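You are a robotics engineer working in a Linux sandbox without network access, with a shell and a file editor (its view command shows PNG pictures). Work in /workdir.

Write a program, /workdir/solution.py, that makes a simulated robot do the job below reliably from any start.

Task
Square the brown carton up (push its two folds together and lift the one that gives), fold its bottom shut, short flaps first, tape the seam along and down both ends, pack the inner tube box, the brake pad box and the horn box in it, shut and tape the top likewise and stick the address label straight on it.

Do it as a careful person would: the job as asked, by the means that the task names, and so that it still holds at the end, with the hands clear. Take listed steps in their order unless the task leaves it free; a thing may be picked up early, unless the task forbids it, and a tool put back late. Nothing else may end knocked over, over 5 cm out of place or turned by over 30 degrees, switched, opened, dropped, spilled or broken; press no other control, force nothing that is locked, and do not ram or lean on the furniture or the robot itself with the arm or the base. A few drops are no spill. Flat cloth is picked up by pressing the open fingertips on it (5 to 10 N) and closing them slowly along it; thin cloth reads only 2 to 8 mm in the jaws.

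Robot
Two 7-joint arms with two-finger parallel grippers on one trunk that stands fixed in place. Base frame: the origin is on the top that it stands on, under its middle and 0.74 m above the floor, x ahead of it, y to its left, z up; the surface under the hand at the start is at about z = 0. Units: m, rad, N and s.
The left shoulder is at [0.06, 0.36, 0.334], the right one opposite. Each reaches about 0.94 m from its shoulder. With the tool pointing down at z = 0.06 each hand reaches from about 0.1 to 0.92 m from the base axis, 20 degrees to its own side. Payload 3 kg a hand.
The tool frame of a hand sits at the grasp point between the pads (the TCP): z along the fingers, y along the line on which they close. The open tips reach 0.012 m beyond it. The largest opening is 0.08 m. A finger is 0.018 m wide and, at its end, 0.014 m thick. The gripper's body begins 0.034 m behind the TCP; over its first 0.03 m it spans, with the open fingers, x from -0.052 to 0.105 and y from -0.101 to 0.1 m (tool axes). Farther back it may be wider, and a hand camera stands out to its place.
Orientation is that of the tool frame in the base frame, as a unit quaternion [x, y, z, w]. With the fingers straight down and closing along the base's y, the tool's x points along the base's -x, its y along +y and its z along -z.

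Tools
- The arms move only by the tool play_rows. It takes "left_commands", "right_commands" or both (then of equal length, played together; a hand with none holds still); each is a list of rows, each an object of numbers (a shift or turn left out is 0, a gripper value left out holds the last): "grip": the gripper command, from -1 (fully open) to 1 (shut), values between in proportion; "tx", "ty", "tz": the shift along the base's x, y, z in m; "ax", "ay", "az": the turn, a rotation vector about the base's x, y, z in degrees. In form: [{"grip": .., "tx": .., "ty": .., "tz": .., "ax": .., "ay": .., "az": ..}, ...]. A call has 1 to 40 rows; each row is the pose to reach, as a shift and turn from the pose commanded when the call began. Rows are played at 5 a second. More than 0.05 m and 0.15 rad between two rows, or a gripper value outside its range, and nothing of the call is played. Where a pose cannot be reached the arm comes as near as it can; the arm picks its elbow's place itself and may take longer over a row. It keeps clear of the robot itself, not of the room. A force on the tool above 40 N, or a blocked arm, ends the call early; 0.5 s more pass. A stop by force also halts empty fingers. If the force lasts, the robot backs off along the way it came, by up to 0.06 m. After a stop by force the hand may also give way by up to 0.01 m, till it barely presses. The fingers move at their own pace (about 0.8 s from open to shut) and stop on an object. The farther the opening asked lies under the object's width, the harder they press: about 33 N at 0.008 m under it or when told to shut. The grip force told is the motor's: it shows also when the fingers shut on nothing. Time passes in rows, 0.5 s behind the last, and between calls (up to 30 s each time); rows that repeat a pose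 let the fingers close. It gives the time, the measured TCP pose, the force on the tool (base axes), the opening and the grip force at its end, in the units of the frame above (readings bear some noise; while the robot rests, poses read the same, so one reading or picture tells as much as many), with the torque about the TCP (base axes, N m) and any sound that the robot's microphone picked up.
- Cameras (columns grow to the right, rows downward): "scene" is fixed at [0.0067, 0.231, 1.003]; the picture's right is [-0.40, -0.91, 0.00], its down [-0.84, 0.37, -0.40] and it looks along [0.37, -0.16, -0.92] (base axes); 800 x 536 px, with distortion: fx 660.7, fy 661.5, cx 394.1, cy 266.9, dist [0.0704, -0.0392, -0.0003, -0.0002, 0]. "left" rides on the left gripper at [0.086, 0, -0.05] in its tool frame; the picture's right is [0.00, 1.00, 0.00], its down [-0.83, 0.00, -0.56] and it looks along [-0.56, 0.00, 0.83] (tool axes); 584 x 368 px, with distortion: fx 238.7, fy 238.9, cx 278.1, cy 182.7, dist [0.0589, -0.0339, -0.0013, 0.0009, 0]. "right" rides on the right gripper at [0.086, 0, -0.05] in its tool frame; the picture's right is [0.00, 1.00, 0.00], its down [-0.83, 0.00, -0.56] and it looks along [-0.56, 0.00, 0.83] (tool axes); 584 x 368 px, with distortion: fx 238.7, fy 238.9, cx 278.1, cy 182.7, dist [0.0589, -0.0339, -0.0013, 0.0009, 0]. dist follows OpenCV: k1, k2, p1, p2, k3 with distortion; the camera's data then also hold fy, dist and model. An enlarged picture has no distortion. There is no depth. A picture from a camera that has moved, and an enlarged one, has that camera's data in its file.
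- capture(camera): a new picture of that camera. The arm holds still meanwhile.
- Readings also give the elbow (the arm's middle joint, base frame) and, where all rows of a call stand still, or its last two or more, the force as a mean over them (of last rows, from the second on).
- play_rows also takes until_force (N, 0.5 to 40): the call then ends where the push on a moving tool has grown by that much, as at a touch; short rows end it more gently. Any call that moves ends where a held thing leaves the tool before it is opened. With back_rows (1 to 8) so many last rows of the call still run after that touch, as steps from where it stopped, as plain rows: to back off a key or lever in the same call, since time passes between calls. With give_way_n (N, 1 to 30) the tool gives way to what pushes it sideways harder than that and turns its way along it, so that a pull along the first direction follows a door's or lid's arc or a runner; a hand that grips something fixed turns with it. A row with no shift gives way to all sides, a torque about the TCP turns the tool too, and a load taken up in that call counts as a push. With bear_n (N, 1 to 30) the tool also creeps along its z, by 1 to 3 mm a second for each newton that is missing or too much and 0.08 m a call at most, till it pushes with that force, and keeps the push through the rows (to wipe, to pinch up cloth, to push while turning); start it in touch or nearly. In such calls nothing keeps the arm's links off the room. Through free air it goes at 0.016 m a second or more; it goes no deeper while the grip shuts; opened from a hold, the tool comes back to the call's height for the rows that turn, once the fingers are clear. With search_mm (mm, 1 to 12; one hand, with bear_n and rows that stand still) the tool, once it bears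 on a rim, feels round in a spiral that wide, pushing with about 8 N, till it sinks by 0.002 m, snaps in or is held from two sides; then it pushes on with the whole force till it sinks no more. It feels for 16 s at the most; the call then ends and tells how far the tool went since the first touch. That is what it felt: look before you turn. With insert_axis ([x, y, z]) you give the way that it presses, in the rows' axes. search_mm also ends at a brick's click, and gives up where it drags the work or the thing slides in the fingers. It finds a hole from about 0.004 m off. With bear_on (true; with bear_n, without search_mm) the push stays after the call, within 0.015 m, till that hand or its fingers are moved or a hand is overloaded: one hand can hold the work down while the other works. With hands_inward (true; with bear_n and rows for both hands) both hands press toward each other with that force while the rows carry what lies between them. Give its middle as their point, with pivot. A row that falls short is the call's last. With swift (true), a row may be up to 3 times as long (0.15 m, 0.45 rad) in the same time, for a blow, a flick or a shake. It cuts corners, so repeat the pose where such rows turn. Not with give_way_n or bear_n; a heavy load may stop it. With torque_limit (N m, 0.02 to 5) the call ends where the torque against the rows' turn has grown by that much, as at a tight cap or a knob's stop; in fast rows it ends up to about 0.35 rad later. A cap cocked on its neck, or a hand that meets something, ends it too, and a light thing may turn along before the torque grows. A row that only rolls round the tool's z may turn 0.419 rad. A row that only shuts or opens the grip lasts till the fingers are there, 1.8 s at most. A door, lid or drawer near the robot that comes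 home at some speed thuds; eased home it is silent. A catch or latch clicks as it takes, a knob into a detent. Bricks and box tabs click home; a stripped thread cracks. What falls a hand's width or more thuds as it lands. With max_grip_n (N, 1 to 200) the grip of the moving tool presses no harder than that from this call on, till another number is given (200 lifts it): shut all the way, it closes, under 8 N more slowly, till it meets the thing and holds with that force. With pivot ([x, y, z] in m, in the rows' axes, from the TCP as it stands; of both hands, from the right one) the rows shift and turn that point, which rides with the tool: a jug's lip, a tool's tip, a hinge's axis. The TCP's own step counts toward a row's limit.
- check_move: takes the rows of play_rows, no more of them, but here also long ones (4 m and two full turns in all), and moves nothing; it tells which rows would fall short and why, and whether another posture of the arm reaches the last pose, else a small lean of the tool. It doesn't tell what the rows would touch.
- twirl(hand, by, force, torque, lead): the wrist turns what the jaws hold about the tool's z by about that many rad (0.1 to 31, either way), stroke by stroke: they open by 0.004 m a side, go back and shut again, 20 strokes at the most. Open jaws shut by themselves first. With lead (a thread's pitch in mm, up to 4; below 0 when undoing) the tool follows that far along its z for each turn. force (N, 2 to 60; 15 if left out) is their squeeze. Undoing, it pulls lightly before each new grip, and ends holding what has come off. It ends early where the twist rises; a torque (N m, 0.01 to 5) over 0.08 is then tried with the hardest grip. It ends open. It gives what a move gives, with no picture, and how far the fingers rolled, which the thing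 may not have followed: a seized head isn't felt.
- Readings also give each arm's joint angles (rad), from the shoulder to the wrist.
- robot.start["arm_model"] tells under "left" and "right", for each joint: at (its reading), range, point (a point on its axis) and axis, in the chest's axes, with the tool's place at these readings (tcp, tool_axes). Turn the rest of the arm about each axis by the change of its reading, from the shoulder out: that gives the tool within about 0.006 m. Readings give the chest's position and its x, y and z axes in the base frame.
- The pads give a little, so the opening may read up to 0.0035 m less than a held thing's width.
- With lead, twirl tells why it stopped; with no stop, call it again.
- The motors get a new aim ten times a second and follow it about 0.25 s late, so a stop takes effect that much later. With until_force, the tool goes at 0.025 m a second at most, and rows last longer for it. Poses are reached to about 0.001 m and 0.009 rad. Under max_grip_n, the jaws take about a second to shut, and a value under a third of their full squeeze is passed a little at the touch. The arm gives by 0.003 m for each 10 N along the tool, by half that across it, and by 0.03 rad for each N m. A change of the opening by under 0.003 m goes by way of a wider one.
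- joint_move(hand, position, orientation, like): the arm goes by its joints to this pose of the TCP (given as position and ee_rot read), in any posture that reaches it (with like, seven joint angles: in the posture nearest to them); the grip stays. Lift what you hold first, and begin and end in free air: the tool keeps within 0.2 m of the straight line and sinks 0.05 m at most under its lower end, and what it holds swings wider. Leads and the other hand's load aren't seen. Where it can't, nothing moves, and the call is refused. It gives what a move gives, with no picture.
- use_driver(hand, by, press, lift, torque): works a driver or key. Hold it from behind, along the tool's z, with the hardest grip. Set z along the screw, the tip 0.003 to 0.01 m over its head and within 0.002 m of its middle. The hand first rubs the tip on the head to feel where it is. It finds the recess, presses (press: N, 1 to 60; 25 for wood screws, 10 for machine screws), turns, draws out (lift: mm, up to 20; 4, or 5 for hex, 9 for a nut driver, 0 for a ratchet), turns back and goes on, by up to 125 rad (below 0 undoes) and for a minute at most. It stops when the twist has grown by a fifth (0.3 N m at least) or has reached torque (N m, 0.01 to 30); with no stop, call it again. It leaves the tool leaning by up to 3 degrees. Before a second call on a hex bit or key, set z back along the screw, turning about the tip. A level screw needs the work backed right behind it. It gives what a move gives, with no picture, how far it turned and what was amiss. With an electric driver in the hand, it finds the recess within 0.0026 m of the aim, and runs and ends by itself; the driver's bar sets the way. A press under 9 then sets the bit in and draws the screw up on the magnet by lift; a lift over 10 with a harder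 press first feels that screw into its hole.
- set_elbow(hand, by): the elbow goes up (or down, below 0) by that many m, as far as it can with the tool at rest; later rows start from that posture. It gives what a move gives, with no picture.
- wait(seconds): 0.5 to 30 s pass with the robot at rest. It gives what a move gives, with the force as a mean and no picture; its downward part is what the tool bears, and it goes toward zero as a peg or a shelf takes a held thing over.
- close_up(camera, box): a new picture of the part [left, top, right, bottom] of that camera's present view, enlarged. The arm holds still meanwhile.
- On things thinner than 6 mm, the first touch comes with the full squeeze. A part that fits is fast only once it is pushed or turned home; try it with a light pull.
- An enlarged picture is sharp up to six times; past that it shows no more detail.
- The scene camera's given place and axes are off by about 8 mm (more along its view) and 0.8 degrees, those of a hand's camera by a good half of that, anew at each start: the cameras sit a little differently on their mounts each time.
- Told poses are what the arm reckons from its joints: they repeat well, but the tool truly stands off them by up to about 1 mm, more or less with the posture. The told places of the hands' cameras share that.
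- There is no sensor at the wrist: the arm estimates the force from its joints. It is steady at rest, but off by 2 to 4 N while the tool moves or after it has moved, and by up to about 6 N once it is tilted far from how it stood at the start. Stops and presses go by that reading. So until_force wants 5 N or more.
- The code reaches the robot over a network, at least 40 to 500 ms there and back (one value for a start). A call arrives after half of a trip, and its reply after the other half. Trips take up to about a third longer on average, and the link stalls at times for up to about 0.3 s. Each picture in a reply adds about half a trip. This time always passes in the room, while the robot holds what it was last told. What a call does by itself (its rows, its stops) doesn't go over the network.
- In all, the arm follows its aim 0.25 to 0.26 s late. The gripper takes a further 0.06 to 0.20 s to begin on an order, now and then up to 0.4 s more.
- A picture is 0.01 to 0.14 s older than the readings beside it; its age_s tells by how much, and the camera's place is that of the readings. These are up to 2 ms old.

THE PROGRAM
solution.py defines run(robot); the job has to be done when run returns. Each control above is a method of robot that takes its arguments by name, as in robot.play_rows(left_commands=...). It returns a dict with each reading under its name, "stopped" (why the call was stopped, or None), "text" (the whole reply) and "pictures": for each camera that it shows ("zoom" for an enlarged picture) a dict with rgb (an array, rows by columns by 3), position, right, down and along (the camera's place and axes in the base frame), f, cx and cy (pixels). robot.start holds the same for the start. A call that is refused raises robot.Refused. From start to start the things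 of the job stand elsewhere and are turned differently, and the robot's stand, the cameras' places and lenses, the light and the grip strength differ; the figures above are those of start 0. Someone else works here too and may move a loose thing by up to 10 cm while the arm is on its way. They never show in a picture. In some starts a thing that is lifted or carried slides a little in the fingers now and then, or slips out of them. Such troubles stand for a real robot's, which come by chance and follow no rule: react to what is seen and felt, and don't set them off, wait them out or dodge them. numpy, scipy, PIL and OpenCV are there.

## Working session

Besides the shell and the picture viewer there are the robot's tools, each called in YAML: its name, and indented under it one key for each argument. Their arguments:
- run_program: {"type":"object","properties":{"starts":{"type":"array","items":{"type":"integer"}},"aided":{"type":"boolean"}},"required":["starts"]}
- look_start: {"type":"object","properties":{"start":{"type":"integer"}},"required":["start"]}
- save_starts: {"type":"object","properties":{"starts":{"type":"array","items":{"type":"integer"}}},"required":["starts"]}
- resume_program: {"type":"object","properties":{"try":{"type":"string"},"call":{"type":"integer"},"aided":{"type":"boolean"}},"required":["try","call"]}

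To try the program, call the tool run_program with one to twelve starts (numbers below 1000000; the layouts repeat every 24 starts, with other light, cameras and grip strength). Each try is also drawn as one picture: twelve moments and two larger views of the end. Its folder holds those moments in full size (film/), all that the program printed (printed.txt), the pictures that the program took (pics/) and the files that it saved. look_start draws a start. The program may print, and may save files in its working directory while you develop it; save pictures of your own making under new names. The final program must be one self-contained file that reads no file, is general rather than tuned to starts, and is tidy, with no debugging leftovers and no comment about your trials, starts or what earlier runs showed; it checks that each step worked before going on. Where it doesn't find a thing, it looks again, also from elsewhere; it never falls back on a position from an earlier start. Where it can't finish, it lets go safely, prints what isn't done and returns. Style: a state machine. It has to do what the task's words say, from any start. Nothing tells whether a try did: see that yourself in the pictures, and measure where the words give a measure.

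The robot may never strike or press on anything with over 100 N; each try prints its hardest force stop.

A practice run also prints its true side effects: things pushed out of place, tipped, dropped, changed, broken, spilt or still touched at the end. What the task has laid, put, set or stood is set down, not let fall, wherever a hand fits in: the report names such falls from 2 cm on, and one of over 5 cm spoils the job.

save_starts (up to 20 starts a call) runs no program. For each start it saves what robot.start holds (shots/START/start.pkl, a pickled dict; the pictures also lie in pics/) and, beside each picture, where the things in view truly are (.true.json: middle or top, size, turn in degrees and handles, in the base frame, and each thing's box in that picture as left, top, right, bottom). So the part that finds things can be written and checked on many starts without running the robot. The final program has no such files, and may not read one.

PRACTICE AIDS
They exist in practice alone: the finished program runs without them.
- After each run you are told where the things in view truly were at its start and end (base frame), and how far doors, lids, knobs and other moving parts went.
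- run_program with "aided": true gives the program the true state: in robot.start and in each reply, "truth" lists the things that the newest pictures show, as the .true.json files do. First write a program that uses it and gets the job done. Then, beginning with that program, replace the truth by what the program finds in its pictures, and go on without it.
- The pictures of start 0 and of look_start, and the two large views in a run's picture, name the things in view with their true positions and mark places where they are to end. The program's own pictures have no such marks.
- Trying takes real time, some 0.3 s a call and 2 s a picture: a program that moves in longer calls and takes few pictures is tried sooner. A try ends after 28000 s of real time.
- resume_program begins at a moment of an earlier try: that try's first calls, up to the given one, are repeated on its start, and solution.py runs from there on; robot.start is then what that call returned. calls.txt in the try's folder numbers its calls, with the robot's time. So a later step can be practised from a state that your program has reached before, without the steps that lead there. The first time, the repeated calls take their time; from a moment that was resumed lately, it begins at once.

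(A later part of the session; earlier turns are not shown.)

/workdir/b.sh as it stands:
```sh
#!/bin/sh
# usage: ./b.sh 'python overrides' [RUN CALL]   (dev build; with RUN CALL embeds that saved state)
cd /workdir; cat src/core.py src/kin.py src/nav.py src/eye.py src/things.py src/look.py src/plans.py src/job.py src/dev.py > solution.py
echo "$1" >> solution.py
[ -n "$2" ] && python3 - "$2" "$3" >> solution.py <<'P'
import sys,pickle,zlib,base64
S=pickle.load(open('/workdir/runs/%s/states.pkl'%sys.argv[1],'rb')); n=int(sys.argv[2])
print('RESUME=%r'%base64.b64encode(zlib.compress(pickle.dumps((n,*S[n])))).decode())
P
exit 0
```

run_program:
  starts: [156,157,158,159,160,161,162,163,164,165,166,167]

```text
start 156: the program ran to its end; ended at 1568 s after 738 calls; force stops 0; side effects: none; picture: runs/072_start156/film.png
truly, at the start (base frame, m): brown carton middle [0.371, 0.019, 0.002], turned -94.0 degrees; inner tube box middle [0.284, 0.276, 0.025], turned 4.0 degrees; brown carton inside top [0.327, 0.022, 0.084], turned -94.0 degrees; brake pad box middle [0.227, 0.378, 0.015], turned -121.0 degrees; horn box middle [0.392, 0.42, 0.023], turned -157.0 degrees; address label middle [0.499, 0.243, 0.075], turned -87.0 degrees; carton leaflet middle [0.634, -0.075, 0.133], turned -89.0 degrees; brown carton left top flap middle [0.461, 0.049, 0.008], turned to 0.0 degrees (shut 90.0, open 0.0); brown carton front top flap middle [0.462, 0.014, 0.002], turned to 0.0 degrees (shut 90.0, open 0.0); label feeder middle [0.525, 0.244, 0.038], turned -87.0 degrees; brown carton left wall middle [0.373, 0.054, 0.008], turned to 2.0 degrees (shut 90.0, open 0.0); brown carton back top flap middle [0.452, -0.146, 0.011], turned to 0.0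 degrees (shut 90.0, open 0.0); brown carton left bottom flap middle [0.286, 0.06, 0.008], turned to 0.0 degrees (shut 90.0, open 0.0); brown carton back wall middle [0.361, -0.14, 0.011], turned to 178.0 degrees (shut 90.0, open 0.0); brown carton front bottom flap middle [0.28, 0.025, 0.002], turned to 0.0 degrees (shut 90.0, open 0.0)
truly, at the end (base frame, m): brown carton middle [0.334, 0.005, 0.052], turned -89.0 degrees; address label middle [0.292, -0.004, 0.105], turned -179.0 degrees; red tape gun middle [0.328, -0.399, 0.029], turned 28.0 degrees
truly, parts that move: brown carton left top flap turns from 90 (shut) to 0 (open) degrees: 0 at the start, -114.1 to 113.6 on the way, 89.9 at the end; brown carton front top flap turns from 90 (shut) to 0 (open) degrees: 0 at the start, -103.1 to 90.3 on the way, 90.2 at the end; brown carton left wall turns from 90 (shut) to 0 (open) degrees: 2 at the start, 2 to 133.9 on the way, 87.6 at the end; brown carton back top flap turns from 90 (shut) to 0 (open) degrees: 0 at the start, -104.1 to 90.3 on the way, 90.2 at the end; brown carton left bottom flap turns from 90 (shut) to 0 (open) degrees: 0 at the start, 0 to 123 on the way, 89.7 at the end; brown carton back wall turns from 90 (shut) to 0 (open) degrees: 178 at the start, 46.1 to 178 on the way, 92.4 at the end; brown carton front bottom flap turns from 90 (shut) to 0 (open) degrees: 0 at the start, -102.6 to 90.3 on the way, 90 at the end; brown carton back bottom flap turns from 90 (shut) to 0 (open) degrees: 0 at the start, -102.8 to 90.3 on the way, 90 at the end
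make_room: stopped in row 9 (right hand): the held thing left the tool; the commanded pose is now the measured one

start 157: the program ran to its end; ended at 1677 s after 770 calls; force stops 0; side effects: none; picture: runs/072_start157/film.png
truly, at the start (base frame, m): brown carton middle [0.288, 0.052, 0.002], turned -99.0 degrees; inner tube box middle [0.258, 0.231, 0.025], turned -3.0 degrees; brown carton inside top [0.244, 0.059, 0.084], turned -99.0 degrees; brake pad box middle [0.284, 0.351, 0.015], turned -73.0 degrees; horn box middle [0.372, 0.224, 0.023], turned -179.0 degrees; address label middle [0.475, 0.26, 0.075], turned -75.0 degrees; carton leaflet middle [0.632, -0.068, 0.133], turned -90.0 degrees; brown carton left top flap middle [0.38, 0.072, 0.008], turned to 0.0 degrees (shut 90.0, open 0.0); brown carton front top flap middle [0.379, 0.037, 0.002], turned to 0.0 degrees (shut 90.0, open 0.0); brown carton back top flap middle [0.353, -0.121, 0.011], turned to 0.0 degrees (shut 90.0, open 0.0); label feeder middle [0.5, 0.267, 0.038], turned -75.0 degrees; brown carton left wall middle [0.294, 0.086, 0.008], turned to 2.0 degrees (shut 90.0, open 0.0); brown carton back wall middle [0.263, -0.106, 0.011], turned to 178.0 degrees (shut 90.0, open 0.0); brown carton left bottom flap middle [0.208, 0.1, 0.008], turned to 0.0 degrees (shut 90.0, open 0.0); brown carton front bottom flap middle [0.198, 0.066, 0.002], turned to 0.0 degrees (shut 90.0, open 0.0); brown carton back bottom flap middle [0.173, -0.092, 0.011], turned to 0.0 degrees (shut 90.0, open 0.0)
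truly, at the end (base frame, m): brown carton middle [0.358, 0.009, 0.052], turned -90.0 degrees; address label middle [0.317, 0.001, 0.105], turned -180.0 degrees
truly, parts that move: brown carton left top flap turns from 90 (shut) to 0 (open) degrees: 0 at the start, -119 to 115.6 on the way, 89.9 at the end; brown carton front top flap turns from 90 (shut) to 0 (open) degrees: 0 at the start, -103.4 to 90.3 on the way, 90.2 at the end; brown carton back top flap turns from 90 (shut) to 0 (open) degrees: 0 at the start, -104.7 to 90.3 on the way, 90.2 at the end; brown carton left wall turns from 90 (shut) to 0 (open) degrees: 2 at the start, 2 to 134 on the way, 87.6 at the end; brown carton back wall turns from 90 (shut) to 0 (open) degrees: 178 at the start, 46 to 178 on the way, 92.4 at the end; brown carton left bottom flap turns from 90 (shut) to 0 (open) degrees: 0 at the start, 0 to 123.1 on the way, 89.7 at the end; brown carton front bottom flap turns from 90 (shut) to 0 (open) degrees: 0 at the start, -104.2 to 90.3 on the way, 90 at the end; brown carton back bottom flap turns from 90 (shut) to 0 (open) degrees: 0 at the start, -102.8 to 90.3 on the way, 90 at the end
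fold_long: the long flaps did not close

start 158: the program ran to its end; ended at 1567 s after 716 calls; force stops 0; side effects: none; picture: runs/072_start158/film.png
truly, at the start (base frame, m): brown carton middle [0.301, 0.175, 0.002], turned -64.0 degrees; inner tube box middle [0.29, 0.394, 0.025], turned -109.0 degrees; brown carton inside top [0.261, 0.155, 0.084], turned -64.0 degrees; brake pad box middle [0.188, 0.526, 0.015], turned -124.0 degrees; horn box middle [0.375, 0.531, 0.023], turned -36.0 degrees; address label middle [0.504, 0.353, 0.075], turned -89.0 degrees; carton leaflet middle [0.634, 0.029, 0.133], turned -91.0 degrees; brown carton back top flap middle [0.453, 0.072, 0.011], turned to 0.0 degrees (shut 90.0, open 0.0); brown carton back wall middle [0.371, 0.031, 0.011], turned to 178.0 degrees (shut 90.0, open 0.0); brown carton front top flap middle [0.383, 0.215, 0.002], turned to 0.0 degrees (shut 90.0, open 0.0); label feeder middle [0.53, 0.353, 0.038], turned -89.0 degrees; brown carton left top flap middle [0.364, 0.245, 0.008], turned to 0.0 degrees (shut 90.0, open 0.0); brown carton back bottom flap middle [0.29, -0.009, 0.011], turned to 0.0 degrees (shut 90.0, open 0.0); brown carton left wall middle [0.285, 0.206, 0.008], turned to 2.0 degrees (shut 90.0, open 0.0); brown carton front bottom flap middle [0.219, 0.134, 0.002], turned to 0.0 degrees (shut 90.0, open 0.0)
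truly, at the end (base frame, m): brown carton middle [0.335, 0.006, 0.052], turned -90.0 degrees; address label middle [0.293, -0.003, 0.105], turned 180.0 degrees; label feeder middle [0.53, 0.353, 0.038], turned -89.0 degrees
truly, parts that move: brown carton back top flap turns from 90 (shut) to 0 (open) degrees: 0 at the start, -105.2 to 90.3 on the way, 90.2 at the end; brown carton back wall turns from 90 (shut) to 0 (open) degrees: 178 at the start, 45.9 to 178 on the way, 92.3 at the end; brown carton front top flap turns from 90 (shut) to 0 (open) degrees: 0 at the start, -103.4 to 90.3 on the way, 90.2 at the end; brown carton left top flap turns from 90 (shut) to 0 (open) degrees: 0 at the start, -116 to 114 on the way, 89.9 at the end; brown carton back bottom flap turns from 90 (shut) to 0 (open) degrees: 0 at the start, -102.5 to 90.3 on the way, 90 at the end; brown carton left wall turns from 90 (shut) to 0 (open) degrees: 2 at the start, 2 to 134.1 on the way, 87.7 at the end; brown carton front bottom flap turns from 90 (shut) to 0 (open) degrees: 0 at the start, -102.8 to 90.3 on the way, 90 at the end; brown carton right wall turns from 90 (shut) to 0 (open) degrees: 2 at the start, 2 to 89 on the way, 87.7 at the end
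lay_down: the carton seems to have moved

start 159: the program ran to its end; ended at 1629 s after 732 calls; force stops 0; side effects: none; picture: runs/072_start159/film.png
truly, at the start (base frame, m): brown carton middle [0.258, 0.088, 0.002], turned -107.0 degrees; inner tube box middle [0.245, 0.332, 0.025], turned -42.0 degrees; brown carton inside top [0.215, 0.101, 0.084], turned -107.0 degrees; brake pad box middle [0.288, 0.524, 0.015], turned 43.0 degrees; horn box middle [0.398, 0.324, 0.023], turned -157.0 degrees; address label middle [0.508, 0.294, 0.075], turned -98.0 degrees; carton leaflet middle [0.624, -0.065, 0.133], turned -93.0 degrees; brown carton left top flap middle [0.352, 0.095, 0.008], turned to 0.0 degrees (shut 90.0, open 0.0); brown carton front top flap middle [0.345, 0.061, 0.002], turned to 0.0 degrees (shut 90.0, open 0.0); label feeder middle [0.533, 0.29, 0.038], turned -98.0 degrees; brown carton left wall middle [0.268, 0.121, 0.008], turned to 2.0 degrees (shut 90.0, open 0.0); brown carton back top flap middle [0.297, -0.092, 0.011], turned to 0.0 degrees (shut 90.0, open 0.0); brown carton back wall middle [0.21, -0.065, 0.011], turned to 178.0 degrees (shut 90.0, open 0.0); brown carton left bottom flap middle [0.185, 0.147, 0.008], turned to 0.0 degrees (shut 90.0, open 0.0); brown carton front bottom flap middle [0.171, 0.115, 0.002], turned to 0.0 degrees (shut 90.0, open 0.0)
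truly, at the end (base frame, m): brown carton middle [0.345, 0.004, 0.052], turned -90.0 degrees; address label middle [0.303, 0.001, 0.105], turned -180.0 degrees
truly, parts that move: brown carton left top flap turns from 90 (shut) to 0 (open) degrees: 0 at the start, -114.1 to 114.3 on the way, 89.9 at the end; brown carton front top flap turns from 90 (shut) to 0 (open) degrees: 0 at the start, -103.4 to 90.3 on the way, 90.2 at the end; brown carton left wall turns from 90 (shut) to 0 (open) degrees: 2 at the start, 2 to 134 on the way, 87.6 at the end; brown carton back top flap turns from 90 (shut) to 0 (open) degrees: 0 at the start, -104.3 to 90.3 on the way, 90.1 at the end; brown carton back wall turns from 90 (shut) to 0 (open) degrees: 178 at the start, 46 to 178 on the way, 92.4 at the end; brown carton left bottom flap turns from 90 (shut) to 0 (open) degrees: 0 at the start, 0 to 123.2 on the way, 89.7 at the end; brown carton front bottom flap turns from 90 (shut) to 0 (open) degrees: 0 at the start, -103.8 to 90.3 on the way, 90 at the end; brown carton back bottom flap turns from 90 (shut) to 0 (open) degrees: 0 at the start, -102.6 to 90.3 on the way, 90 at the end
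make_room: the fingers missed the inner tube box

start 160: the program ran to its end; ended at 1698 s after 730 calls; force stops 0; side effects: none; picture: runs/072_start160/film.png
truly, at the start (base frame, m): brown carton middle [0.369, 0.028, 0.002], turned -95.0 degrees; inner tube box middle [0.281, 0.234, 0.025], turned -55.0 degrees; brown carton inside top [0.325, 0.032, 0.084], turned -95.0 degrees; brake pad box middle [0.275, 0.364, 0.015], turned 159.0 degrees; horn box middle [0.418, 0.419, 0.023], turned 179.0 degrees; address label middle [0.469, 0.235, 0.075], turned -88.0 degrees; carton leaflet middle [0.626, -0.063, 0.133], turned -86.0 degrees; brown carton left top flap middle [0.459, 0.055, 0.008], turned to 0.0 degrees (shut 90.0, open 0.0); brown carton front top flap middle [0.46, 0.019, 0.002], turned to 0.0 degrees (shut 90.0, open 0.0); brown carton back top flap middle [0.446, -0.14, 0.011], turned to 0.0 degrees (shut 90.0, open 0.0); label feeder middle [0.495, 0.236, 0.038], turned -88.0 degrees; brown carton left wall middle [0.372, 0.063, 0.008], turned to 2.0 degrees (shut 90.0, open 0.0); brown carton back wall middle [0.355, -0.132, 0.011], turned to 178.0 degrees (shut 90.0, open 0.0); brown carton left bottom flap middle [0.285, 0.07, 0.008], turned to 0.0 degrees (shut 90.0, open 0.0); brown carton front bottom flap middle [0.278, 0.036, 0.002], turned to 0.0 degrees (shut 90.0, open 0.0); brown carton back bottom flap middle [0.264, -0.123, 0.011], turned to 0.0 degrees (shut 90.0, open 0.0)
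truly, at the end (base frame, m): brown carton middle [0.333, 0.004, 0.052], turned -90.0 degrees; address label middle [0.292, -0.002, 0.105], turned -180.0 degrees
truly, parts that move: brown carton left top flap turns from 90 (shut) to 0 (open) degrees: 0 at the start, -118.8 to 114 on the way, 89.9 at the end; brown carton front top flap turns from 90 (shut) to 0 (open) degrees: 0 at the start, -103.4 to 90.3 on the way, 90.2 at the end; brown carton back top flap turns from 90 (shut) to 0 (open) degrees: 0 at the start, -104.4 to 90.3 on the way, 90.2 at the end; brown carton left wall turns from 90 (shut) to 0 (open) degrees: 2 at the start, 2 to 134 on the way, 87.7 at the end; brown carton back wall turns from 90 (shut) to 0 (open) degrees: 178 at the start, 46 to 178 on the way, 92.3 at the end; brown carton left bottom flap turns from 90 (shut) to 0 (open) degrees: 0 at the start, 0 to 124 on the way, 89.7 at the end; brown carton front bottom flap turns from 90 (shut) to 0 (open) degrees: 0 at the start, -102.3 to 90.3 on the way, 90 at the end; brown carton back bottom flap turns from 90 (shut) to 0 (open) degrees: 0 at the start, -102.8 to 90.3 on the way, 90 at the end
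pack: the fingers missed the horn box

start 161: the program ran to its end; ended at 1558 s after 695 calls; force stops 0; side effects: none; picture: runs/072_start161/film.png
truly, at the start (base frame, m): brown carton middle [0.285, 0.199, 0.002], turned -68.0 degrees; inner tube box middle [0.247, 0.641, 0.025], turned -137.0 degrees; brown carton inside top [0.244, 0.182, 0.084], turned -68.0 degrees; brake pad box middle [0.459, 0.622, 0.015], turned -22.0 degrees; horn box middle [0.297, 0.434, 0.023], turned 50.0 degrees; address label middle [0.425, 0.451, 0.075], turned -105.0 degrees; label feeder middle [0.45, 0.445, 0.038], turned -105.0 degrees; carton leaflet middle [0.629, 0.132, 0.133], turned -88.0 degrees; brown carton back top flap middle [0.431, 0.086, 0.011], turned to 0.0 degrees (shut 90.0, open 0.0); brown carton left top flap middle [0.353, 0.265, 0.008], turned to 0.0 degrees (shut 90.0, open 0.0); brown carton back wall middle [0.346, 0.051, 0.011], turned to 178.0 degrees (shut 90.0, open 0.0); brown carton front top flap middle [0.37, 0.234, 0.002], turned to 0.0 degrees (shut 90.0, open 0.0); brown carton left wall middle [0.272, 0.231, 0.008], turned to 2.0 degrees (shut 90.0, open 0.0); brown carton back bottom flap middle [0.262, 0.016, 0.011], turned to 0.0 degrees (shut 90.0, open 0.0)
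truly, at the end (base frame, m): brown carton middle [0.332, 0.005, 0.052], turned -89.0 degrees; address label middle [0.292, -0.003, 0.105], turned -179.0 degrees; label feeder middle [0.45, 0.445, 0.038], turned -105.0 degrees
truly, parts that move: brown carton back top flap turns from 90 (shut) to 0 (open) degrees: 0 at the start, -105.2 to 90.3 on the way, 90.2 at the end; brown carton left top flap turns from 90 (shut) to 0 (open) degrees: 0 at the start, -114.5 to 113.8 on the way, 89.9 at the end; brown carton back wall turns from 90 (shut) to 0 (open) degrees: 178 at the start, 46 to 178 on the way, 92.4 at the end; brown carton front top flap turns from 90 (shut) to 0 (open) degrees: 0 at the start, -103.2 to 90.3 on the way, 90.2 at the end; brown carton left wall turns from 90 (shut) to 0 (open) degrees: 2 at the start, 2 to 134 on the way, 87.6 at the end; brown carton back bottom flap turns from 90 (shut) to 0 (open) degrees: 0 at the start, -102.8 to 90.3 on the way, 90 at the end; brown carton right wall turns from 90 (shut) to 0 (open) degrees: 2 at the start, 2 to 89.1 on the way, 87.6 at the end; brown carton right bottom flap turns from 90 (shut) to 0 (open) degrees: -0 at the start, -0 to 122.9 on the way, 89.7 at the end

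start 162: the program ran to its end; ended at 1491 s after 720 calls; force stops 0; side effects: none; picture: runs/072_start162/film.png
truly, at the start (base frame, m): brown carton middle [0.35, 0.221, 0.002], turned -104.0 degrees; inner tube box middle [0.276, 0.479, 0.025], turned 73.0 degrees; brown carton inside top [0.307, 0.231, 0.084], turned -104.0 degrees; brake pad box middle [0.246, 0.62, 0.015], turned 160.0 degrees; horn box middle [0.371, 0.595, 0.023], turned -92.0 degrees; address label middle [0.476, 0.461, 0.075], turned -96.0 degrees; carton leaflet middle [0.623, 0.045, 0.133], turned -92.0 degrees; brown carton back top flap middle [0.401, 0.044, 0.011], turned to 0.0 degrees (shut 90.0, open 0.0); label feeder middle [0.502, 0.458, 0.038], turned -96.0 degrees; brown carton front top flap middle [0.439, 0.199, 0.002], turned to 0.0 degrees (shut 90.0, open 0.0); brown carton left top flap middle [0.443, 0.234, 0.008], turned to 0.0 degrees (shut 90.0, open 0.0); brown carton back wall middle [0.312, 0.065, 0.011], turned to 178.0 degrees (shut 90.0, open 0.0); brown carton left wall middle [0.359, 0.255, 0.008], turned to 2.0 degrees (shut 90.0, open 0.0); brown carton left bottom flap middle [0.274, 0.276, 0.008], turned to 0.0 degrees (shut 90.0, open 0.0); brown carton front bottom flap middle [0.261, 0.242, 0.002], turned to 0.0 degrees (shut 90.0, open 0.0); brown carton back bottom flap middle [0.223, 0.087, 0.011], turned to 0.0 degrees (shut 90.0, open 0.0)
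truly, at the end (base frame, m): brown carton middle [0.371, 0.086, 0.052], turned -90.0 degrees; address label middle [0.333, 0.084, 0.105], turned 180.0 degrees; label feeder middle [0.502, 0.458, 0.038], turned -96.0 degrees
truly, parts that move: brown carton back top flap turns from 90 (shut) to 0 (open) degrees: 0 at the start, -104.1 to 90.3 on the way, 90.2 at the end; brown carton front top flap turns from 90 (shut) to 0 (open) degrees: 0 at the start, -103.5 to 90.3 on the way, 90.2 at the end; brown carton left top flap turns from 90 (shut) to 0 (open) degrees: 0 at the start, -113.9 to 112.6 on the way, 89.9 at the end; brown carton back wall turns from 90 (shut) to 0 (open) degrees: 178 at the start, 45.9 to 178 on the way, 92.4 at the end; brown carton left wall turns from 90 (shut) to 0 (open) degrees: 2 at the start, 2 to 134.1 on the way, 87.6 at the end; brown carton left bottom flap turns from 90 (shut) to 0 (open) degrees: 0 at the start, 0 to 121.7 on the way, 89.7 at the end; brown carton front bottom flap turns from 90 (shut) to 0 (open) degrees: 0 at the start, -102.8 to 90.3 on the way, 90 at the end; brown carton back bottom flap turns from 90 (shut) to 0 (open) degrees: 0 at the start, -102.9 to 90.3 on the way, 90 at the end

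start 163: the program ran to its end; ended at 2063 s after 822 calls; force stops 2, the hardest at 40 N; side effects: none; picture: runs/072_start163/film.png
truly, at the start (base frame, m): inner tube box middle [0.34, 0.233, 0.025], turned -155.0 degrees; brown carton inside top [0.205, 0.018, 0.084], turned -85.0 degrees; brake pad box middle [0.163, 0.218, 0.015], turned -19.0 degrees; horn box middle [0.324, 0.349, 0.023], turned 38.0 degrees; address label middle [0.492, 0.23, 0.075], turned -75.0 degrees; carton leaflet middle [0.618, -0.082, 0.133], turned -92.0 degrees; label feeder middle [0.517, 0.237, 0.038], turned -75.0 degrees; brown carton front top flap middle [0.34, 0.031, 0.002], turned to 0.0 degrees (shut 90.0, open 0.0); brown carton back top flap middle [0.355, -0.128, 0.011], turned to 0.0 degrees (shut 90.0, open 0.0); brown carton left top flap middle [0.333, 0.066, 0.008], turned to 0.0 degrees (shut 90.0, open 0.0); brown carton left wall middle [0.246, 0.057, 0.008], turned to 2.0 degrees (shut 90.0, open 0.0); brown carton back wall middle [0.264, -0.137, 0.011], turned to 178.0 degrees (shut 90.0, open 0.0)
truly, at the end (base frame, m): brown carton middle [0.359, 0.005, 0.052], turned -91.0 degrees; address label middle [0.318, -0.003, 0.105], turned 179.0 degrees; red tape gun middle [0.407, -0.381, 0.029], turned 0.0 degrees
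truly, parts that move: brown carton front top flap turns from 90 (shut) to 0 (open) degrees: 0 at the start, -103.1 to 90.3 on the way, 90.2 at the end; brown carton back top flap turns from 90 (shut) to 0 (open) degrees: 0 at the start, -105.3 to 90.3 on the way, 90.2 at the end; brown carton left top flap turns from 90 (shut) to 0 (open) degrees: 0 at the start, -118.2 to 115.8 on the way, 89.9 at the end; brown carton left wall turns from 90 (shut) to 0 (open) degrees: 2 at the start, 2 to 134.3 on the way, 87.6 at the end; brown carton back wall turns from 90 (shut) to 0 (open) degrees: 178 at the start, 45.7 to 178 on the way, 92.4 at the end; brown carton back bottom flap turns from 90 (shut) to 0 (open) degrees: 0 at the start, -102.8 to 90.3 on the way, 90 at the end; brown carton front bottom flap turns from 90 (shut) to 0 (open) degrees: 0 at the start, -103.4 to 90.3 on the way, 90 at the end; brown carton left bottom flap turns from 90 (shut) to 0 (open) degrees: 0 at the start, 0 to 123.9 on the way, 89.7 at the end
make_room: stopped in row 7 (left hand): the held thing left the tool; the commanded pose is now the measured one
make_room: stopped in row 3 (right hand): the force on the tool passed its limit at 40 N (the readings are from after the stop); the commanded pose is now the measured one
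make_room: stopped in row 7 (right hand): the force on the tool passed its limit at 40 N (the readings are from after the stop); the commanded pose is now the measured one
fold_long: the long flaps did not close

start 164: the program ran to its end; ended at 648 s after 294 calls; force stops 0; side effects: none; picture: runs/072_start164/film.png
truly, at the start (base frame, m): inner tube box middle [0.232, 0.418, 0.025], turned -167.0 degrees; brown carton inside top [0.198, 0.206, 0.084], turned -64.0 degrees; brake pad box middle [0.292, 0.529, 0.015], turned 178.0 degrees; horn box middle [0.337, 0.623, 0.023], turned 80.0 degrees; address label middle [0.434, 0.455, 0.075], turned -103.0 degrees; carton leaflet middle [0.596, 0.135, 0.133], turned -98.0 degrees; label feeder middle [0.459, 0.449, 0.038], turned -103.0 degrees; brown carton back top flap middle [0.391, 0.123, 0.011], turned to 0.0 degrees (shut 90.0, open 0.0); brown carton back wall middle [0.309, 0.082, 0.011], turned to 178.0 degrees (shut 90.0, open 0.0); brown carton back bottom flap middle [0.227, 0.042, 0.011], turned to 0.0 degrees (shut 90.0, open 0.0); brown carton left top flap middle [0.3, 0.296, 0.008], turned to 0.0 degrees (shut 90.0, open 0.0); brown carton front top flap middle [0.319, 0.266, 0.002], turned to 0.0 degrees (shut 90.0, open 0.0); red tape gun middle [0.221, -0.188, 0.029], turned -4.0 degrees; brown carton left wall middle [0.222, 0.257, 0.008], turned to 2.0 degrees (shut 90.0, open 0.0); brown carton front bottom flap middle [0.156, 0.185, 0.002], turned to 0.0 degrees (shut 90.0, open 0.0)
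truly, at the end (base frame, m): inner tube box middle [0.195, 0.599, 0.025], turned -135.0 degrees; brown carton inside top [0.198, 0.206, 0.084], turned -64.0 degrees; brake pad box middle [0.292, 0.529, 0.015], turned 178.0 degrees; horn box middle [0.337, 0.623, 0.023], turned 80.0 degrees; address label middle [0.448, 0.459, 0.075], turned -102.0 degrees; brown carton back bottom flap middle [0.227, 0.042, 0.011], turned to 0.0 degrees (shut 90.0, open 0.0); brown carton front bottom flap middle [0.156, 0.185, 0.002], turned to 0.0 degrees (shut 90.0, open 0.0); brown carton back wall middle [0.309, 0.082, 0.011], turned to 178.0 degrees (shut 90.0, open 0.0); brown carton left bottom flap middle [0.144, 0.218, 0.008], turned to 0.0 degrees (shut 90.0, open 0.0); brown carton left wall middle [0.222, 0.257, 0.008], turned to 2.0 degrees (shut 90.0, open 0.0); brown carton back top flap middle [0.391, 0.123, 0.011], turned to 0.0 degrees (shut 90.0, open 0.0); brown carton front top flap middle [0.319, 0.266, 0.002], turned to 0.0 degrees (shut 90.0, open 0.0); brown carton left top flap middle [0.3, 0.296, 0.008], turned to 0.0 degrees (shut 90.0, open 0.0); label feeder middle [0.459, 0.449, 0.038], turned -103.0 degrees; red tape gun middle [0.32, -0.198, 0.029], turned 30.0 degrees
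truly, parts that move: brown carton back top flap turns from 90 (shut) to 0 (open) degrees: 0 at the start, 0 to 0 on the way, 0 at the end; brown carton back wall turns from 90 (shut) to 0 (open) degrees: 178 at the start, 178 to 178 on the way, 178 at the end; brown carton back bottom flap turns from 90 (shut) to 0 (open) degrees: 0 at the start, 0 to 0 on the way, 0 at the end; brown carton left top flap turns from 90 (shut) to 0 (open) degrees: 0 at the start, 0 to 0 on the way, 0 at the end; brown carton front top flap turns from 90 (shut) to 0 (open) degrees: 0 at the start, 0 to 0 on the way, 0 at the end; brown carton left wall turns from 90 (shut) to 0 (open) degrees: 2 at the start, 2 to 2 on the way, 2 at the end; brown carton front bottom flap turns from 90 (shut) to 0 (open) degrees: 0 at the start, 0 to 0 on the way, 0 at the end; brown carton right wall turns from 90 (shut) to 0 (open) degrees: 2 at the start, 2 to 2 on the way, 2 at the end
make_room: the fingers missed the inner tube box
make_room: there is no good place for the gun
make_room: there is no good place for the gun
make_room: there is no good place for the gun
make_room: there is no good place for the gun
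make_room: there is no good place for the gun
Not done: the step make_room and those after it.

start 165: the program ran to its end; ended at 1658 s after 778 calls; force stops 0; side effects: none; picture: runs/072_start165/film.png
truly, at the start (base frame, m): brown carton middle [0.276, 0.071, 0.002], turned -79.0 degrees; inner tube box middle [0.312, 0.42, 0.025], turned -114.0 degrees; brown carton inside top [0.232, 0.062, 0.084], turned -79.0 degrees; brake pad box middle [0.035, 0.227, 0.015], turned 60.0 degrees; horn box middle [0.287, 0.26, 0.023], turned 36.0 degrees; address label middle [0.487, 0.271, 0.075], turned -123.0 degrees; red tape gun middle [0.335, -0.399, 0.029], turned 14.0 degrees; carton leaflet middle [0.625, -0.071, 0.133], turned -89.0 degrees; brown carton right top flap middle [0.399, -0.104, 0.005], turned to -0.0 degrees (shut 90.0, open 0.0); label feeder middle [0.508, 0.257, 0.038], turned -123.0 degrees; brown carton back top flap middle [0.396, -0.069, 0.011], turned to 0.0 degrees (shut 90.0, open 0.0); brown carton back wall middle [0.307, -0.086, 0.011], turned to 178.0 degrees (shut 90.0, open 0.0)
truly, at the end (base frame, m): brown carton middle [0.358, 0.004, 0.052], turned -90.0 degrees; address label middle [0.317, -0.003, 0.105], turned -179.0 degrees; red tape gun middle [0.335, -0.398, 0.029], turned 14.0 degrees
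truly, parts that move: brown carton right top flap turns from 90 (shut) to 0 (open) degrees: -0 at the start, -116.9 to 114.1 on the way, 89.9 at the end; brown carton back top flap turns from 90 (shut) to 0 (open) degrees: 0 at the start, -105.3 to 90.3 on the way, 90.2 at the end; brown carton back wall turns from 90 (shut) to 0 (open) degrees: 178 at the start, 46.2 to 178 on the way, 92.4 at the end; brown carton right wall turns from 90 (shut) to 0 (open) degrees: 2 at the start, 2 to 88.6 on the way, 87.6 at the end; brown carton right bottom flap turns from 90 (shut) to 0 (open) degrees: -0 at the start, -0 to 122.8 on the way, 89.7 at the end; brown carton back bottom flap turns from 90 (shut) to 0 (open) degrees: 0 at the start, -102.9 to 90.3 on the way, 90 at the end; brown carton front top flap turns from 90 (shut) to 0 (open) degrees: 0 at the start, -103.3 to 90.3 on the way, 90.2 at the end; brown carton front bottom flap turns from 90 (shut) to 0 (open) degrees: 0 at the start, -103.1 to 90.3 on the way, 90 at the end
pack: the fingers missed the brake pad box

start 166: the program ran to its end; ended at 1768 s after 741 calls; force stops 0; side effects: none; picture: runs/072_start166/film.png
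truly, at the start (base frame, m): brown carton middle [0.22, 0.058, 0.002], turned -85.0 degrees; inner tube box middle [0.179, 0.248, 0.025], turned 149.0 degrees; brown carton inside top [0.175, 0.053, 0.084], turned -85.0 degrees; brake pad box middle [0.304, 0.375, 0.015], turned 116.0 degrees; horn box middle [0.348, 0.226, 0.023], turned 169.0 degrees; address label middle [0.499, 0.255, 0.075], turned -103.0 degrees; carton leaflet middle [0.641, -0.062, 0.133], turned -90.0 degrees; label feeder middle [0.524, 0.249, 0.038], turned -103.0 degrees; red tape gun middle [0.334, -0.393, 0.029], turned -23.0 degrees
truly, at the end (base frame, m): brown carton middle [0.354, 0.007, 0.052], turned -90.0 degrees; address label middle [0.313, 0.006, 0.105], turned 180.0 degrees; red tape gun middle [0.333, -0.392, 0.029], turned -23.0 degrees
truly, parts that move: brown carton right top flap turns from 90 (shut) to 0 (open) degrees: -0 at the start, -115.7 to 113.7 on the way, 89.9 at the end; brown carton back top flap turns from 90 (shut) to 0 (open) degrees: 0 at the start, -105 to 90.3 on the way, 90.2 at the end; brown carton right wall turns from 90 (shut) to 0 (open) degrees: 2 at the start, 2 to 89 on the way, 87.7 at the end; brown carton back wall turns from 90 (shut) to 0 (open) degrees: 178 at the start, 46.3 to 178 on the way, 92.3 at the end; brown carton right bottom flap turns from 90 (shut) to 0 (open) degrees: -0 at the start, -0 to 122.9 on the way, 89.7 at the end; brown carton back bottom flap turns from 90 (shut) to 0 (open) degrees: 0 at the start, -102.5 to 90.3 on the way, 90 at the end; brown carton front top flap turns from 90 (shut) to 0 (open) degrees: 0 at the start, -103.6 to 90.3 on the way, 90.2 at the end; brown carton left top flap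 turns from 90 (shut) to 0 (open) degrees: 0 at the start, -118.3 to 113.7 on the way, 89.9 at the end
fold_long: the long flaps did not close

start 167: the program ran to its end; ended at 1828 s after 835 calls; force stops 0; side effects: none; picture: runs/072_start167/film.png
truly, at the start (base frame, m): brown carton middle [0.24, 0.208, 0.002], turned -79.0 degrees; inner tube box middle [0.432, 0.603, 0.025], turned -115.0 degrees; brown carton inside top [0.196, 0.199, 0.084], turned -79.0 degrees; brake pad box middle [0.185, 0.534, 0.015], turned -157.0 degrees; horn box middle [0.372, 0.449, 0.023], turned -98.0 degrees; address label middle [0.482, 0.434, 0.075], turned -89.0 degrees; carton leaflet middle [0.601, 0.129, 0.133], turned -92.0 degrees; label feeder middle [0.508, 0.435, 0.038], turned -89.0 degrees; brown carton back top flap middle [0.361, 0.069, 0.011], turned to 0.0 degrees (shut 90.0, open 0.0); brown carton back wall middle [0.271, 0.051, 0.011], turned to 178.0 degrees (shut 90.0, open 0.0); brown carton right wall middle [0.278, 0.017, 0.005], turned to 2.0 degrees (shut 90.0, open 0.0); brown carton front top flap middle [0.33, 0.226, 0.002], turned to 0.0 degrees (shut 90.0, open 0.0); brown carton left top flap middle [0.319, 0.26, 0.008], turned to 0.0 degrees (shut 90.0, open 0.0); red tape gun middle [0.279, -0.175, 0.029], turned -13.0 degrees; brown carton left wall middle [0.233, 0.243, 0.008], turned to 2.0 degrees (shut 90.0, open 0.0); brown carton back bottom flap middle [0.182, 0.033, 0.011], turned to 0.0 degrees (shut 90.0, open 0.0)
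truly, at the end (base frame, m): brown carton middle [0.371, 0.089, 0.052], turned -90.0 degrees; address label middle [0.331, 0.079, 0.105], turned -180.0 degrees; label feeder middle [0.508, 0.435, 0.038], turned -89.0 degrees
truly, parts that move: brown carton back top flap turns from 90 (shut) to 0 (open) degrees: 0 at the start, -105.4 to 90.3 on the way, 90.1 at the end; brown carton back wall turns from 90 (shut) to 0 (open) degrees: 178 at the start, 45.9 to 178 on the way, 92.4 at the end; brown carton right wall turns from 90 (shut) to 0 (open) degrees: 2 at the start, 2 to 134.1 on the way, 87.6 at the end; brown carton front top flap turns from 90 (shut) to 0 (open) degrees: 0 at the start, -102.7 to 90.3 on the way, 90.2 at the end; brown carton left top flap turns from 90 (shut) to 0 (open) degrees: 0 at the start, -118.2 to 113.8 on the way, 89.9 at the end; brown carton left wall turns from 90 (shut) to 0 (open) degrees: 2 at the start, 2 to 134.1 on the way, 87.6 at the end; brown carton back bottom flap turns from 90 (shut) to 0 (open) degrees: 0 at the start, -102.3 to 90.3 on the way, 90 at the end; brown carton right top flap turns from 90 (shut) to 0 (open) degrees: -0 at the start, -115.8 to 114.1 on the way, 89.9 at the end
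fold_long: the long flaps did not close
```

```bash
cd /workdir && ls runs/072_start164 runs/072_start164/film && cut -c1-170 runs/072_start164/calls.txt | sed -n 60,150p; ls -d runs/*start20 runs/*start140
```

```text
runs/072_start164:
calls.txt
film
film.png
pics
printed.txt
solution.py

runs/072_start164/film:
00_0s.png
01_25s.png
02_51s.png
03_91s.png
04_114s.png
05_157s.png
06_204s.png
07_265s.png
08_331s.png
09_422s.png
10_535s.png
11_648s.png
60 131.4 s wait
61 131.6 s capture
62 147.1 s joint_move
63 149.5 s joint_move
64 150.7 s wait
65 150.8 s capture
66 152.1 s play_rows
67 153.3 s wait
68 153.5 s capture
69 157.0 s joint_move
70 160.8 s joint_move
71 161.8 s play_rows
72 162.9 s wait
73 163.1 s capture
74 168.9 s play_rows
75 170.7 s play_rows
76 172.8 s play_rows
77 175.9 s joint_move
78 178.9 s joint_move
79 181.3 s joint_move
80 184.2 s play_rows
81 185.5 s play_rows
82 187.4 s play_rows
83 203.8 s joint_move
84 205.0 s wait
85 205.2 s capture
86 206.9 s joint_move
87 209.7 s joint_move
88 211.1 s wait
89 211.2 s capture
90 216.1 s joint_move
91 218.9 s joint_move
92 222.9 s joint_move
93 223.8 s play_rows
94 225.0 s wait
95 225.3 s capture
96 229.1 s play_rows
97 230.6 s play_rows
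98 231.8 s wait
99 232.0 s capture
100 233.6 s play_rows
101 236.0 s play_rows
102 237.3 s wait
103 237.5 s capture
104 243.1 s joint_move
105 246.2 s play_rows
106 248.1 s play_rows
107 249.6 s play_rows
108 250.6 s play_rows
109 265.2 s joint_move
110 268.6 s joint_move
111 272.5 s joint_move
112 273.7 s wait
113 273.9 s capture
114 277.1 s joint_move
115 278.2 s wait
116 278.4 s capture
117 282.1 s joint_move
118 284.1 s joint_move
119 284.9 s play_rows
120 286.1 s wait
121 286.4 s capture
122 290.1 s play_rows
123 291.6 s play_rows
124 292.8 s wait
125 293.0 s capture
126 294.4 s play_rows
127 296.9 s play_rows
128 298.1 s wait
129 298.3 s capture
130 303.9 s joint_move
131 307.0 s play_rows
132 309.1 s play_rows
133 311.1 s play_rows
134 312.2 s play_rows
135 313.1 s play_rows
136 314.0 s play_rows
137 316.5 s play_rows
138 320.4 s joint_move
139 321.6 s wait
140 321.8 s capture
141 325.8 s joint_move
142 328.2 s joint_move
143 331.1 s joint_move
144 332.3 s wait
145 332.5 s capture
146 348.0 s joint_move
147 349.2 s wait
148 349.4 s capture
149 351.9 s joint_move
150 353.0 s wait
runs/065_start20
runs/071_start140
```

View /workdir/runs/072_start164/film.png

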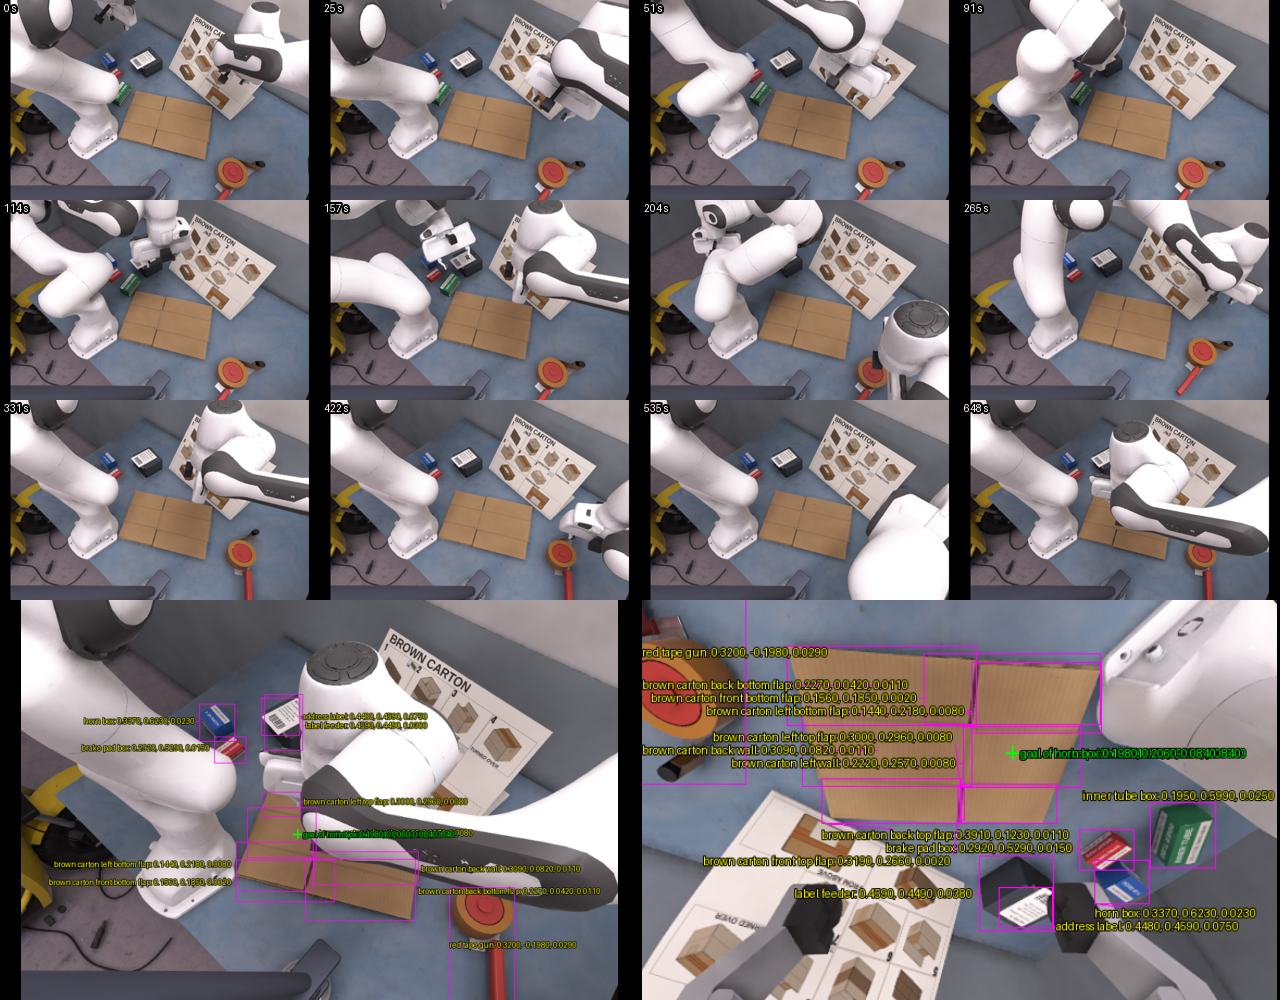

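```bash
cd /workdir && cut -c1-200 runs/071_start140/log.txt | head -12; grep -h "survey" runs/071*/log.txt runs/068*/log.txt | cut -c1-60 | tr '\n' ';'; cat tmp/dry.py | head -80; ./b.sh 'STOP="square";ONCE=True'
```

```text
0 survey: ends[-44.  76.]
30 make_room: inner err(0.3,1.5,-0) m0.89 [#7 15] l-inne w50.9 put[19. 60.]
50 make_room: gun err(-1.8,-0.9,-0) m0.89 [#0 18] l-gun w22.0 hw20.7(x1.4 z0.1 a-0.3) hw20.8(x1.1 z0.5 a0.1) put[ 28. -19.]
76 make_room: gun err(-2.3,-1.1,-0) m0.90 [#0 14 |r joints 14@3/9] r-gun w22.0 hw21.0(x2.1 z-0.2 a0.1) hw20.8(x2.4 z0.1 a0.1) put[ 30. -38.]
103 make_room: [#3 25] (330,47,-0 a2 m0.96) err(0.1,-0.1,0.3,-0.0 a-0)
125 square: [#0 13 apart 180 arms 101 |l joints 13@0/34 at table 6 |r self 17@0/34] (330,8,1 a89 m0.94) err(0.6,0.0,0.4,-0.1 a-0)
153 invert: [#6 20] (279,5,2 a82 m0.82) err(0.8,-0.2,0.9,-0.3 a1) fl[-1 0 -1 0]/[-0 0 0 0]
179 spread_long: [#1 22] (274,5,-1 a86 m0.89) err(-0.6,0.2,0.8,-0.3 a0) fl[ -1 -61 -1 -59]/[ -0 -60 0 -59]
203 fold_short: [#2 25] (274,6,-1 a88 m0.89) err(-0.3,-0.1,0.8,-0.2 a0) fl[ 77 -61 68 -59]/[ 72 -60 73 -59]
222 fold_long: [#0 25] [#0 21] (273,6,0 a88 m0.00) err(-0.5,-1.2,1.2,-0.4 a0) fl[90 90 90 90]/[90 90 90 90]
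251 tape: gun err(-1.7,-0.8,0) m0.90 [#0 14 |r joints 14@3/9] r-gun w22.0 hw20.9(x2.5 z-0.2 a0.1) hw20.8(x3.0 z-0.3 a0.4) [#0 25] hw20.9(x2.6 z-0.1 a-0.1) [#1 25] put[ 30. -38.]
301 check_tape: (275,10,2 a88 m0.00) err(0.7,-0.2,0.9,-0.0 a0) fl[90 90 90 90]/[90 90 90 90]
0 survey: ends[-64.  55.];0 survey: ends[-64.  56.];0 survey: ends[-63.  55.];0 survey: ends[-54.  65.];0 survey: ends[-58.  61.];0 survey: ends[-63.  56.];0 survey: ends[-43.  76.];0 survey: ends[-43.  76.];0 survey: ends[-63.  56.];0 survey: ends[-44.  76.];0 survey: ends[-63.  56.];0 survey: ends[-64.  56.];0 survey: ends[-64.  56.];0 survey: ends[-63.  55.];0 survey: ends[-44.  75.];0 survey: ends[-64.  56.];0 survey: ends[-63.  55.];0 survey: ends[-58.  61.];0 survey: ends[-64.  56.];0 survey: ends[-43.  76.];0 survey: ends[-63.  55.];0 survey: ends[-54.  65.];0 survey: ends[-63.  56.];0 survey: ends[-64.  56.];"""Kinematic dry run of solution.py: python3 tmp/dry.py START"""
import sys,pickle,json,glob,numpy as np
g={'__name__':'sol'}; exec(compile(open(__import__('os').environ.get('SOL','/workdir/solution.py')).read(),'solution.py','exec'),g)
Rot=g['Rot']; Pose=g['Pose']
GUNS={}
class Robot:
    class Refused(Exception): pass
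    dry_=True
    def __init__(s,n,log=None,call=None):
        s.start=pickle.load(open('/workdir/shots/%d/start.pkl'%n,'rb')); T={}
        for f in glob.glob('/workdir/shots/%d/pics/*.true.json'%n):
            for t in json.load(open(f))['things']: T[t['name']]=t
        import lay2; T=lay2.things(n)
        if 'brown carton' not in T:
            q=T['brown carton inside']; a=np.radians(q['yaw']); T['brown carton']=dict(name='brown carton',centre=[q.get('centre',q.get('top'))[0]-.0445*np.sin(a),q.get('centre',q.get('top'))[1]+.0445*np.cos(a),0],yaw=q['yaw'])
        if 'red tape gun' not in T: T['red tape gun']=dict(centre=[.33,T['brown carton']['centre'][1]-.39,.029],yaw=0); print('(gun guessed)')
        for k in T: T[k]['name']=k
        s.start['truth']=list(T.values())
        if log:
            L=pickle.load(open(log+'/log.pkl','rb'))
            for e in L[:call%len(L)+1]: s.start.update(e[2])
        s.q={h:np.array(s.start[h+'_joint angles']) for h in g['HANDS']}; s.t=0; s.w={h:.08 for h in s.q}
        s.cmd={h:g['forward'](h,s.q[h]) for h in s.q}
    def rep(s,**k):
        r=dict(s.start); r.update(stopped=None,text='',clock=s.t,heard='rip snap',left_wrist_force=[0,15,0],right_wrist_force=[0,-15,0])
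        for h in s.q:
            P=g['forward'](h,s.q[h]); r[h+'_position']=P.p.tolist(); r[h+'_ee_rot']=Rot.from_matrix(P.R).as_quat().tolist(); r[h+'_joint angles']=s.q[h].tolist(); r[h+'_width']=s.w[h]
        r.update(k); return r
    def play_rows(s,left_commands=None,right_commands=None,swift=False,**o):
        extra={}
        for h,rows in (('left',left_commands),('right',right_commands)):
            if not rows: continue
            assert len(rows)<=40
            c=s.cmd[h]; last=c
            for i,r in enumerate(rows):
                P=Pose(c.p+[r.get(k,0) for k in ('tx','ty','tz')],Rot.from_rotvec(np.radians([r.get(k,0) for k in ('ax','ay','az')])).as_matrix()@c.R)
                k=3 if swift else 1
                if np.linalg.norm(P.p-last.p)>0.05*k or np.linalg.norm(g['rotvec'](P.R@last.R.T))>0.15*k: raise s.Refused('row too long')
                q=g['follow'](h,s.q[h][None],[P])[0,0]
                if (q>g['JOINT_HI']).any() or (q<g['JOINT_LO']-[0,0,0,0,0,.376,0]).any():
                    extra[h+' hand out of reach']=1; print('   short',h,i,np.round(s.q[h],2).tolist(),np.round(q,2).tolist()); last=g['forward'](h,s.q[h]); break
                s.q[h]=q; last=P
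                if 'grip' in r: s.w[h]=max((r['grip']>0.9)*(0.022 if P.p[2]>.06 or s.job.state=='tape' or min(b.distance(P.p) for b in s.job.things['gun'].blocks('gun').values())<.01 else .048),(1-r['grip'])*.04)
            s.cmd[h]=last
        s.t+=0.2*len(left_commands or right_commands)+.5
        return s.rep(**extra)
    def joint_move(s,hand,position,orientation,like=None):
        P=Pose(position,Rot.from_quat(orientation).as_matrix()); Q=g['postures'](hand,P,0.01); like=s.q[hand] if like is None else like
        s.q[hand]=Q[np.linalg.norm(Q-like,axis=1).argmin()]; s.cmd[hand]=P; s.t+=3; return s.rep()
    def __getattr__(s,n): return lambda **k:s.rep()
if __name__=='__main__':
    g['run'](Robot(int(sys.argv[1]),*([sys.argv[2],int(sys.argv[3])] if len(sys.argv)>2 else [])))
```

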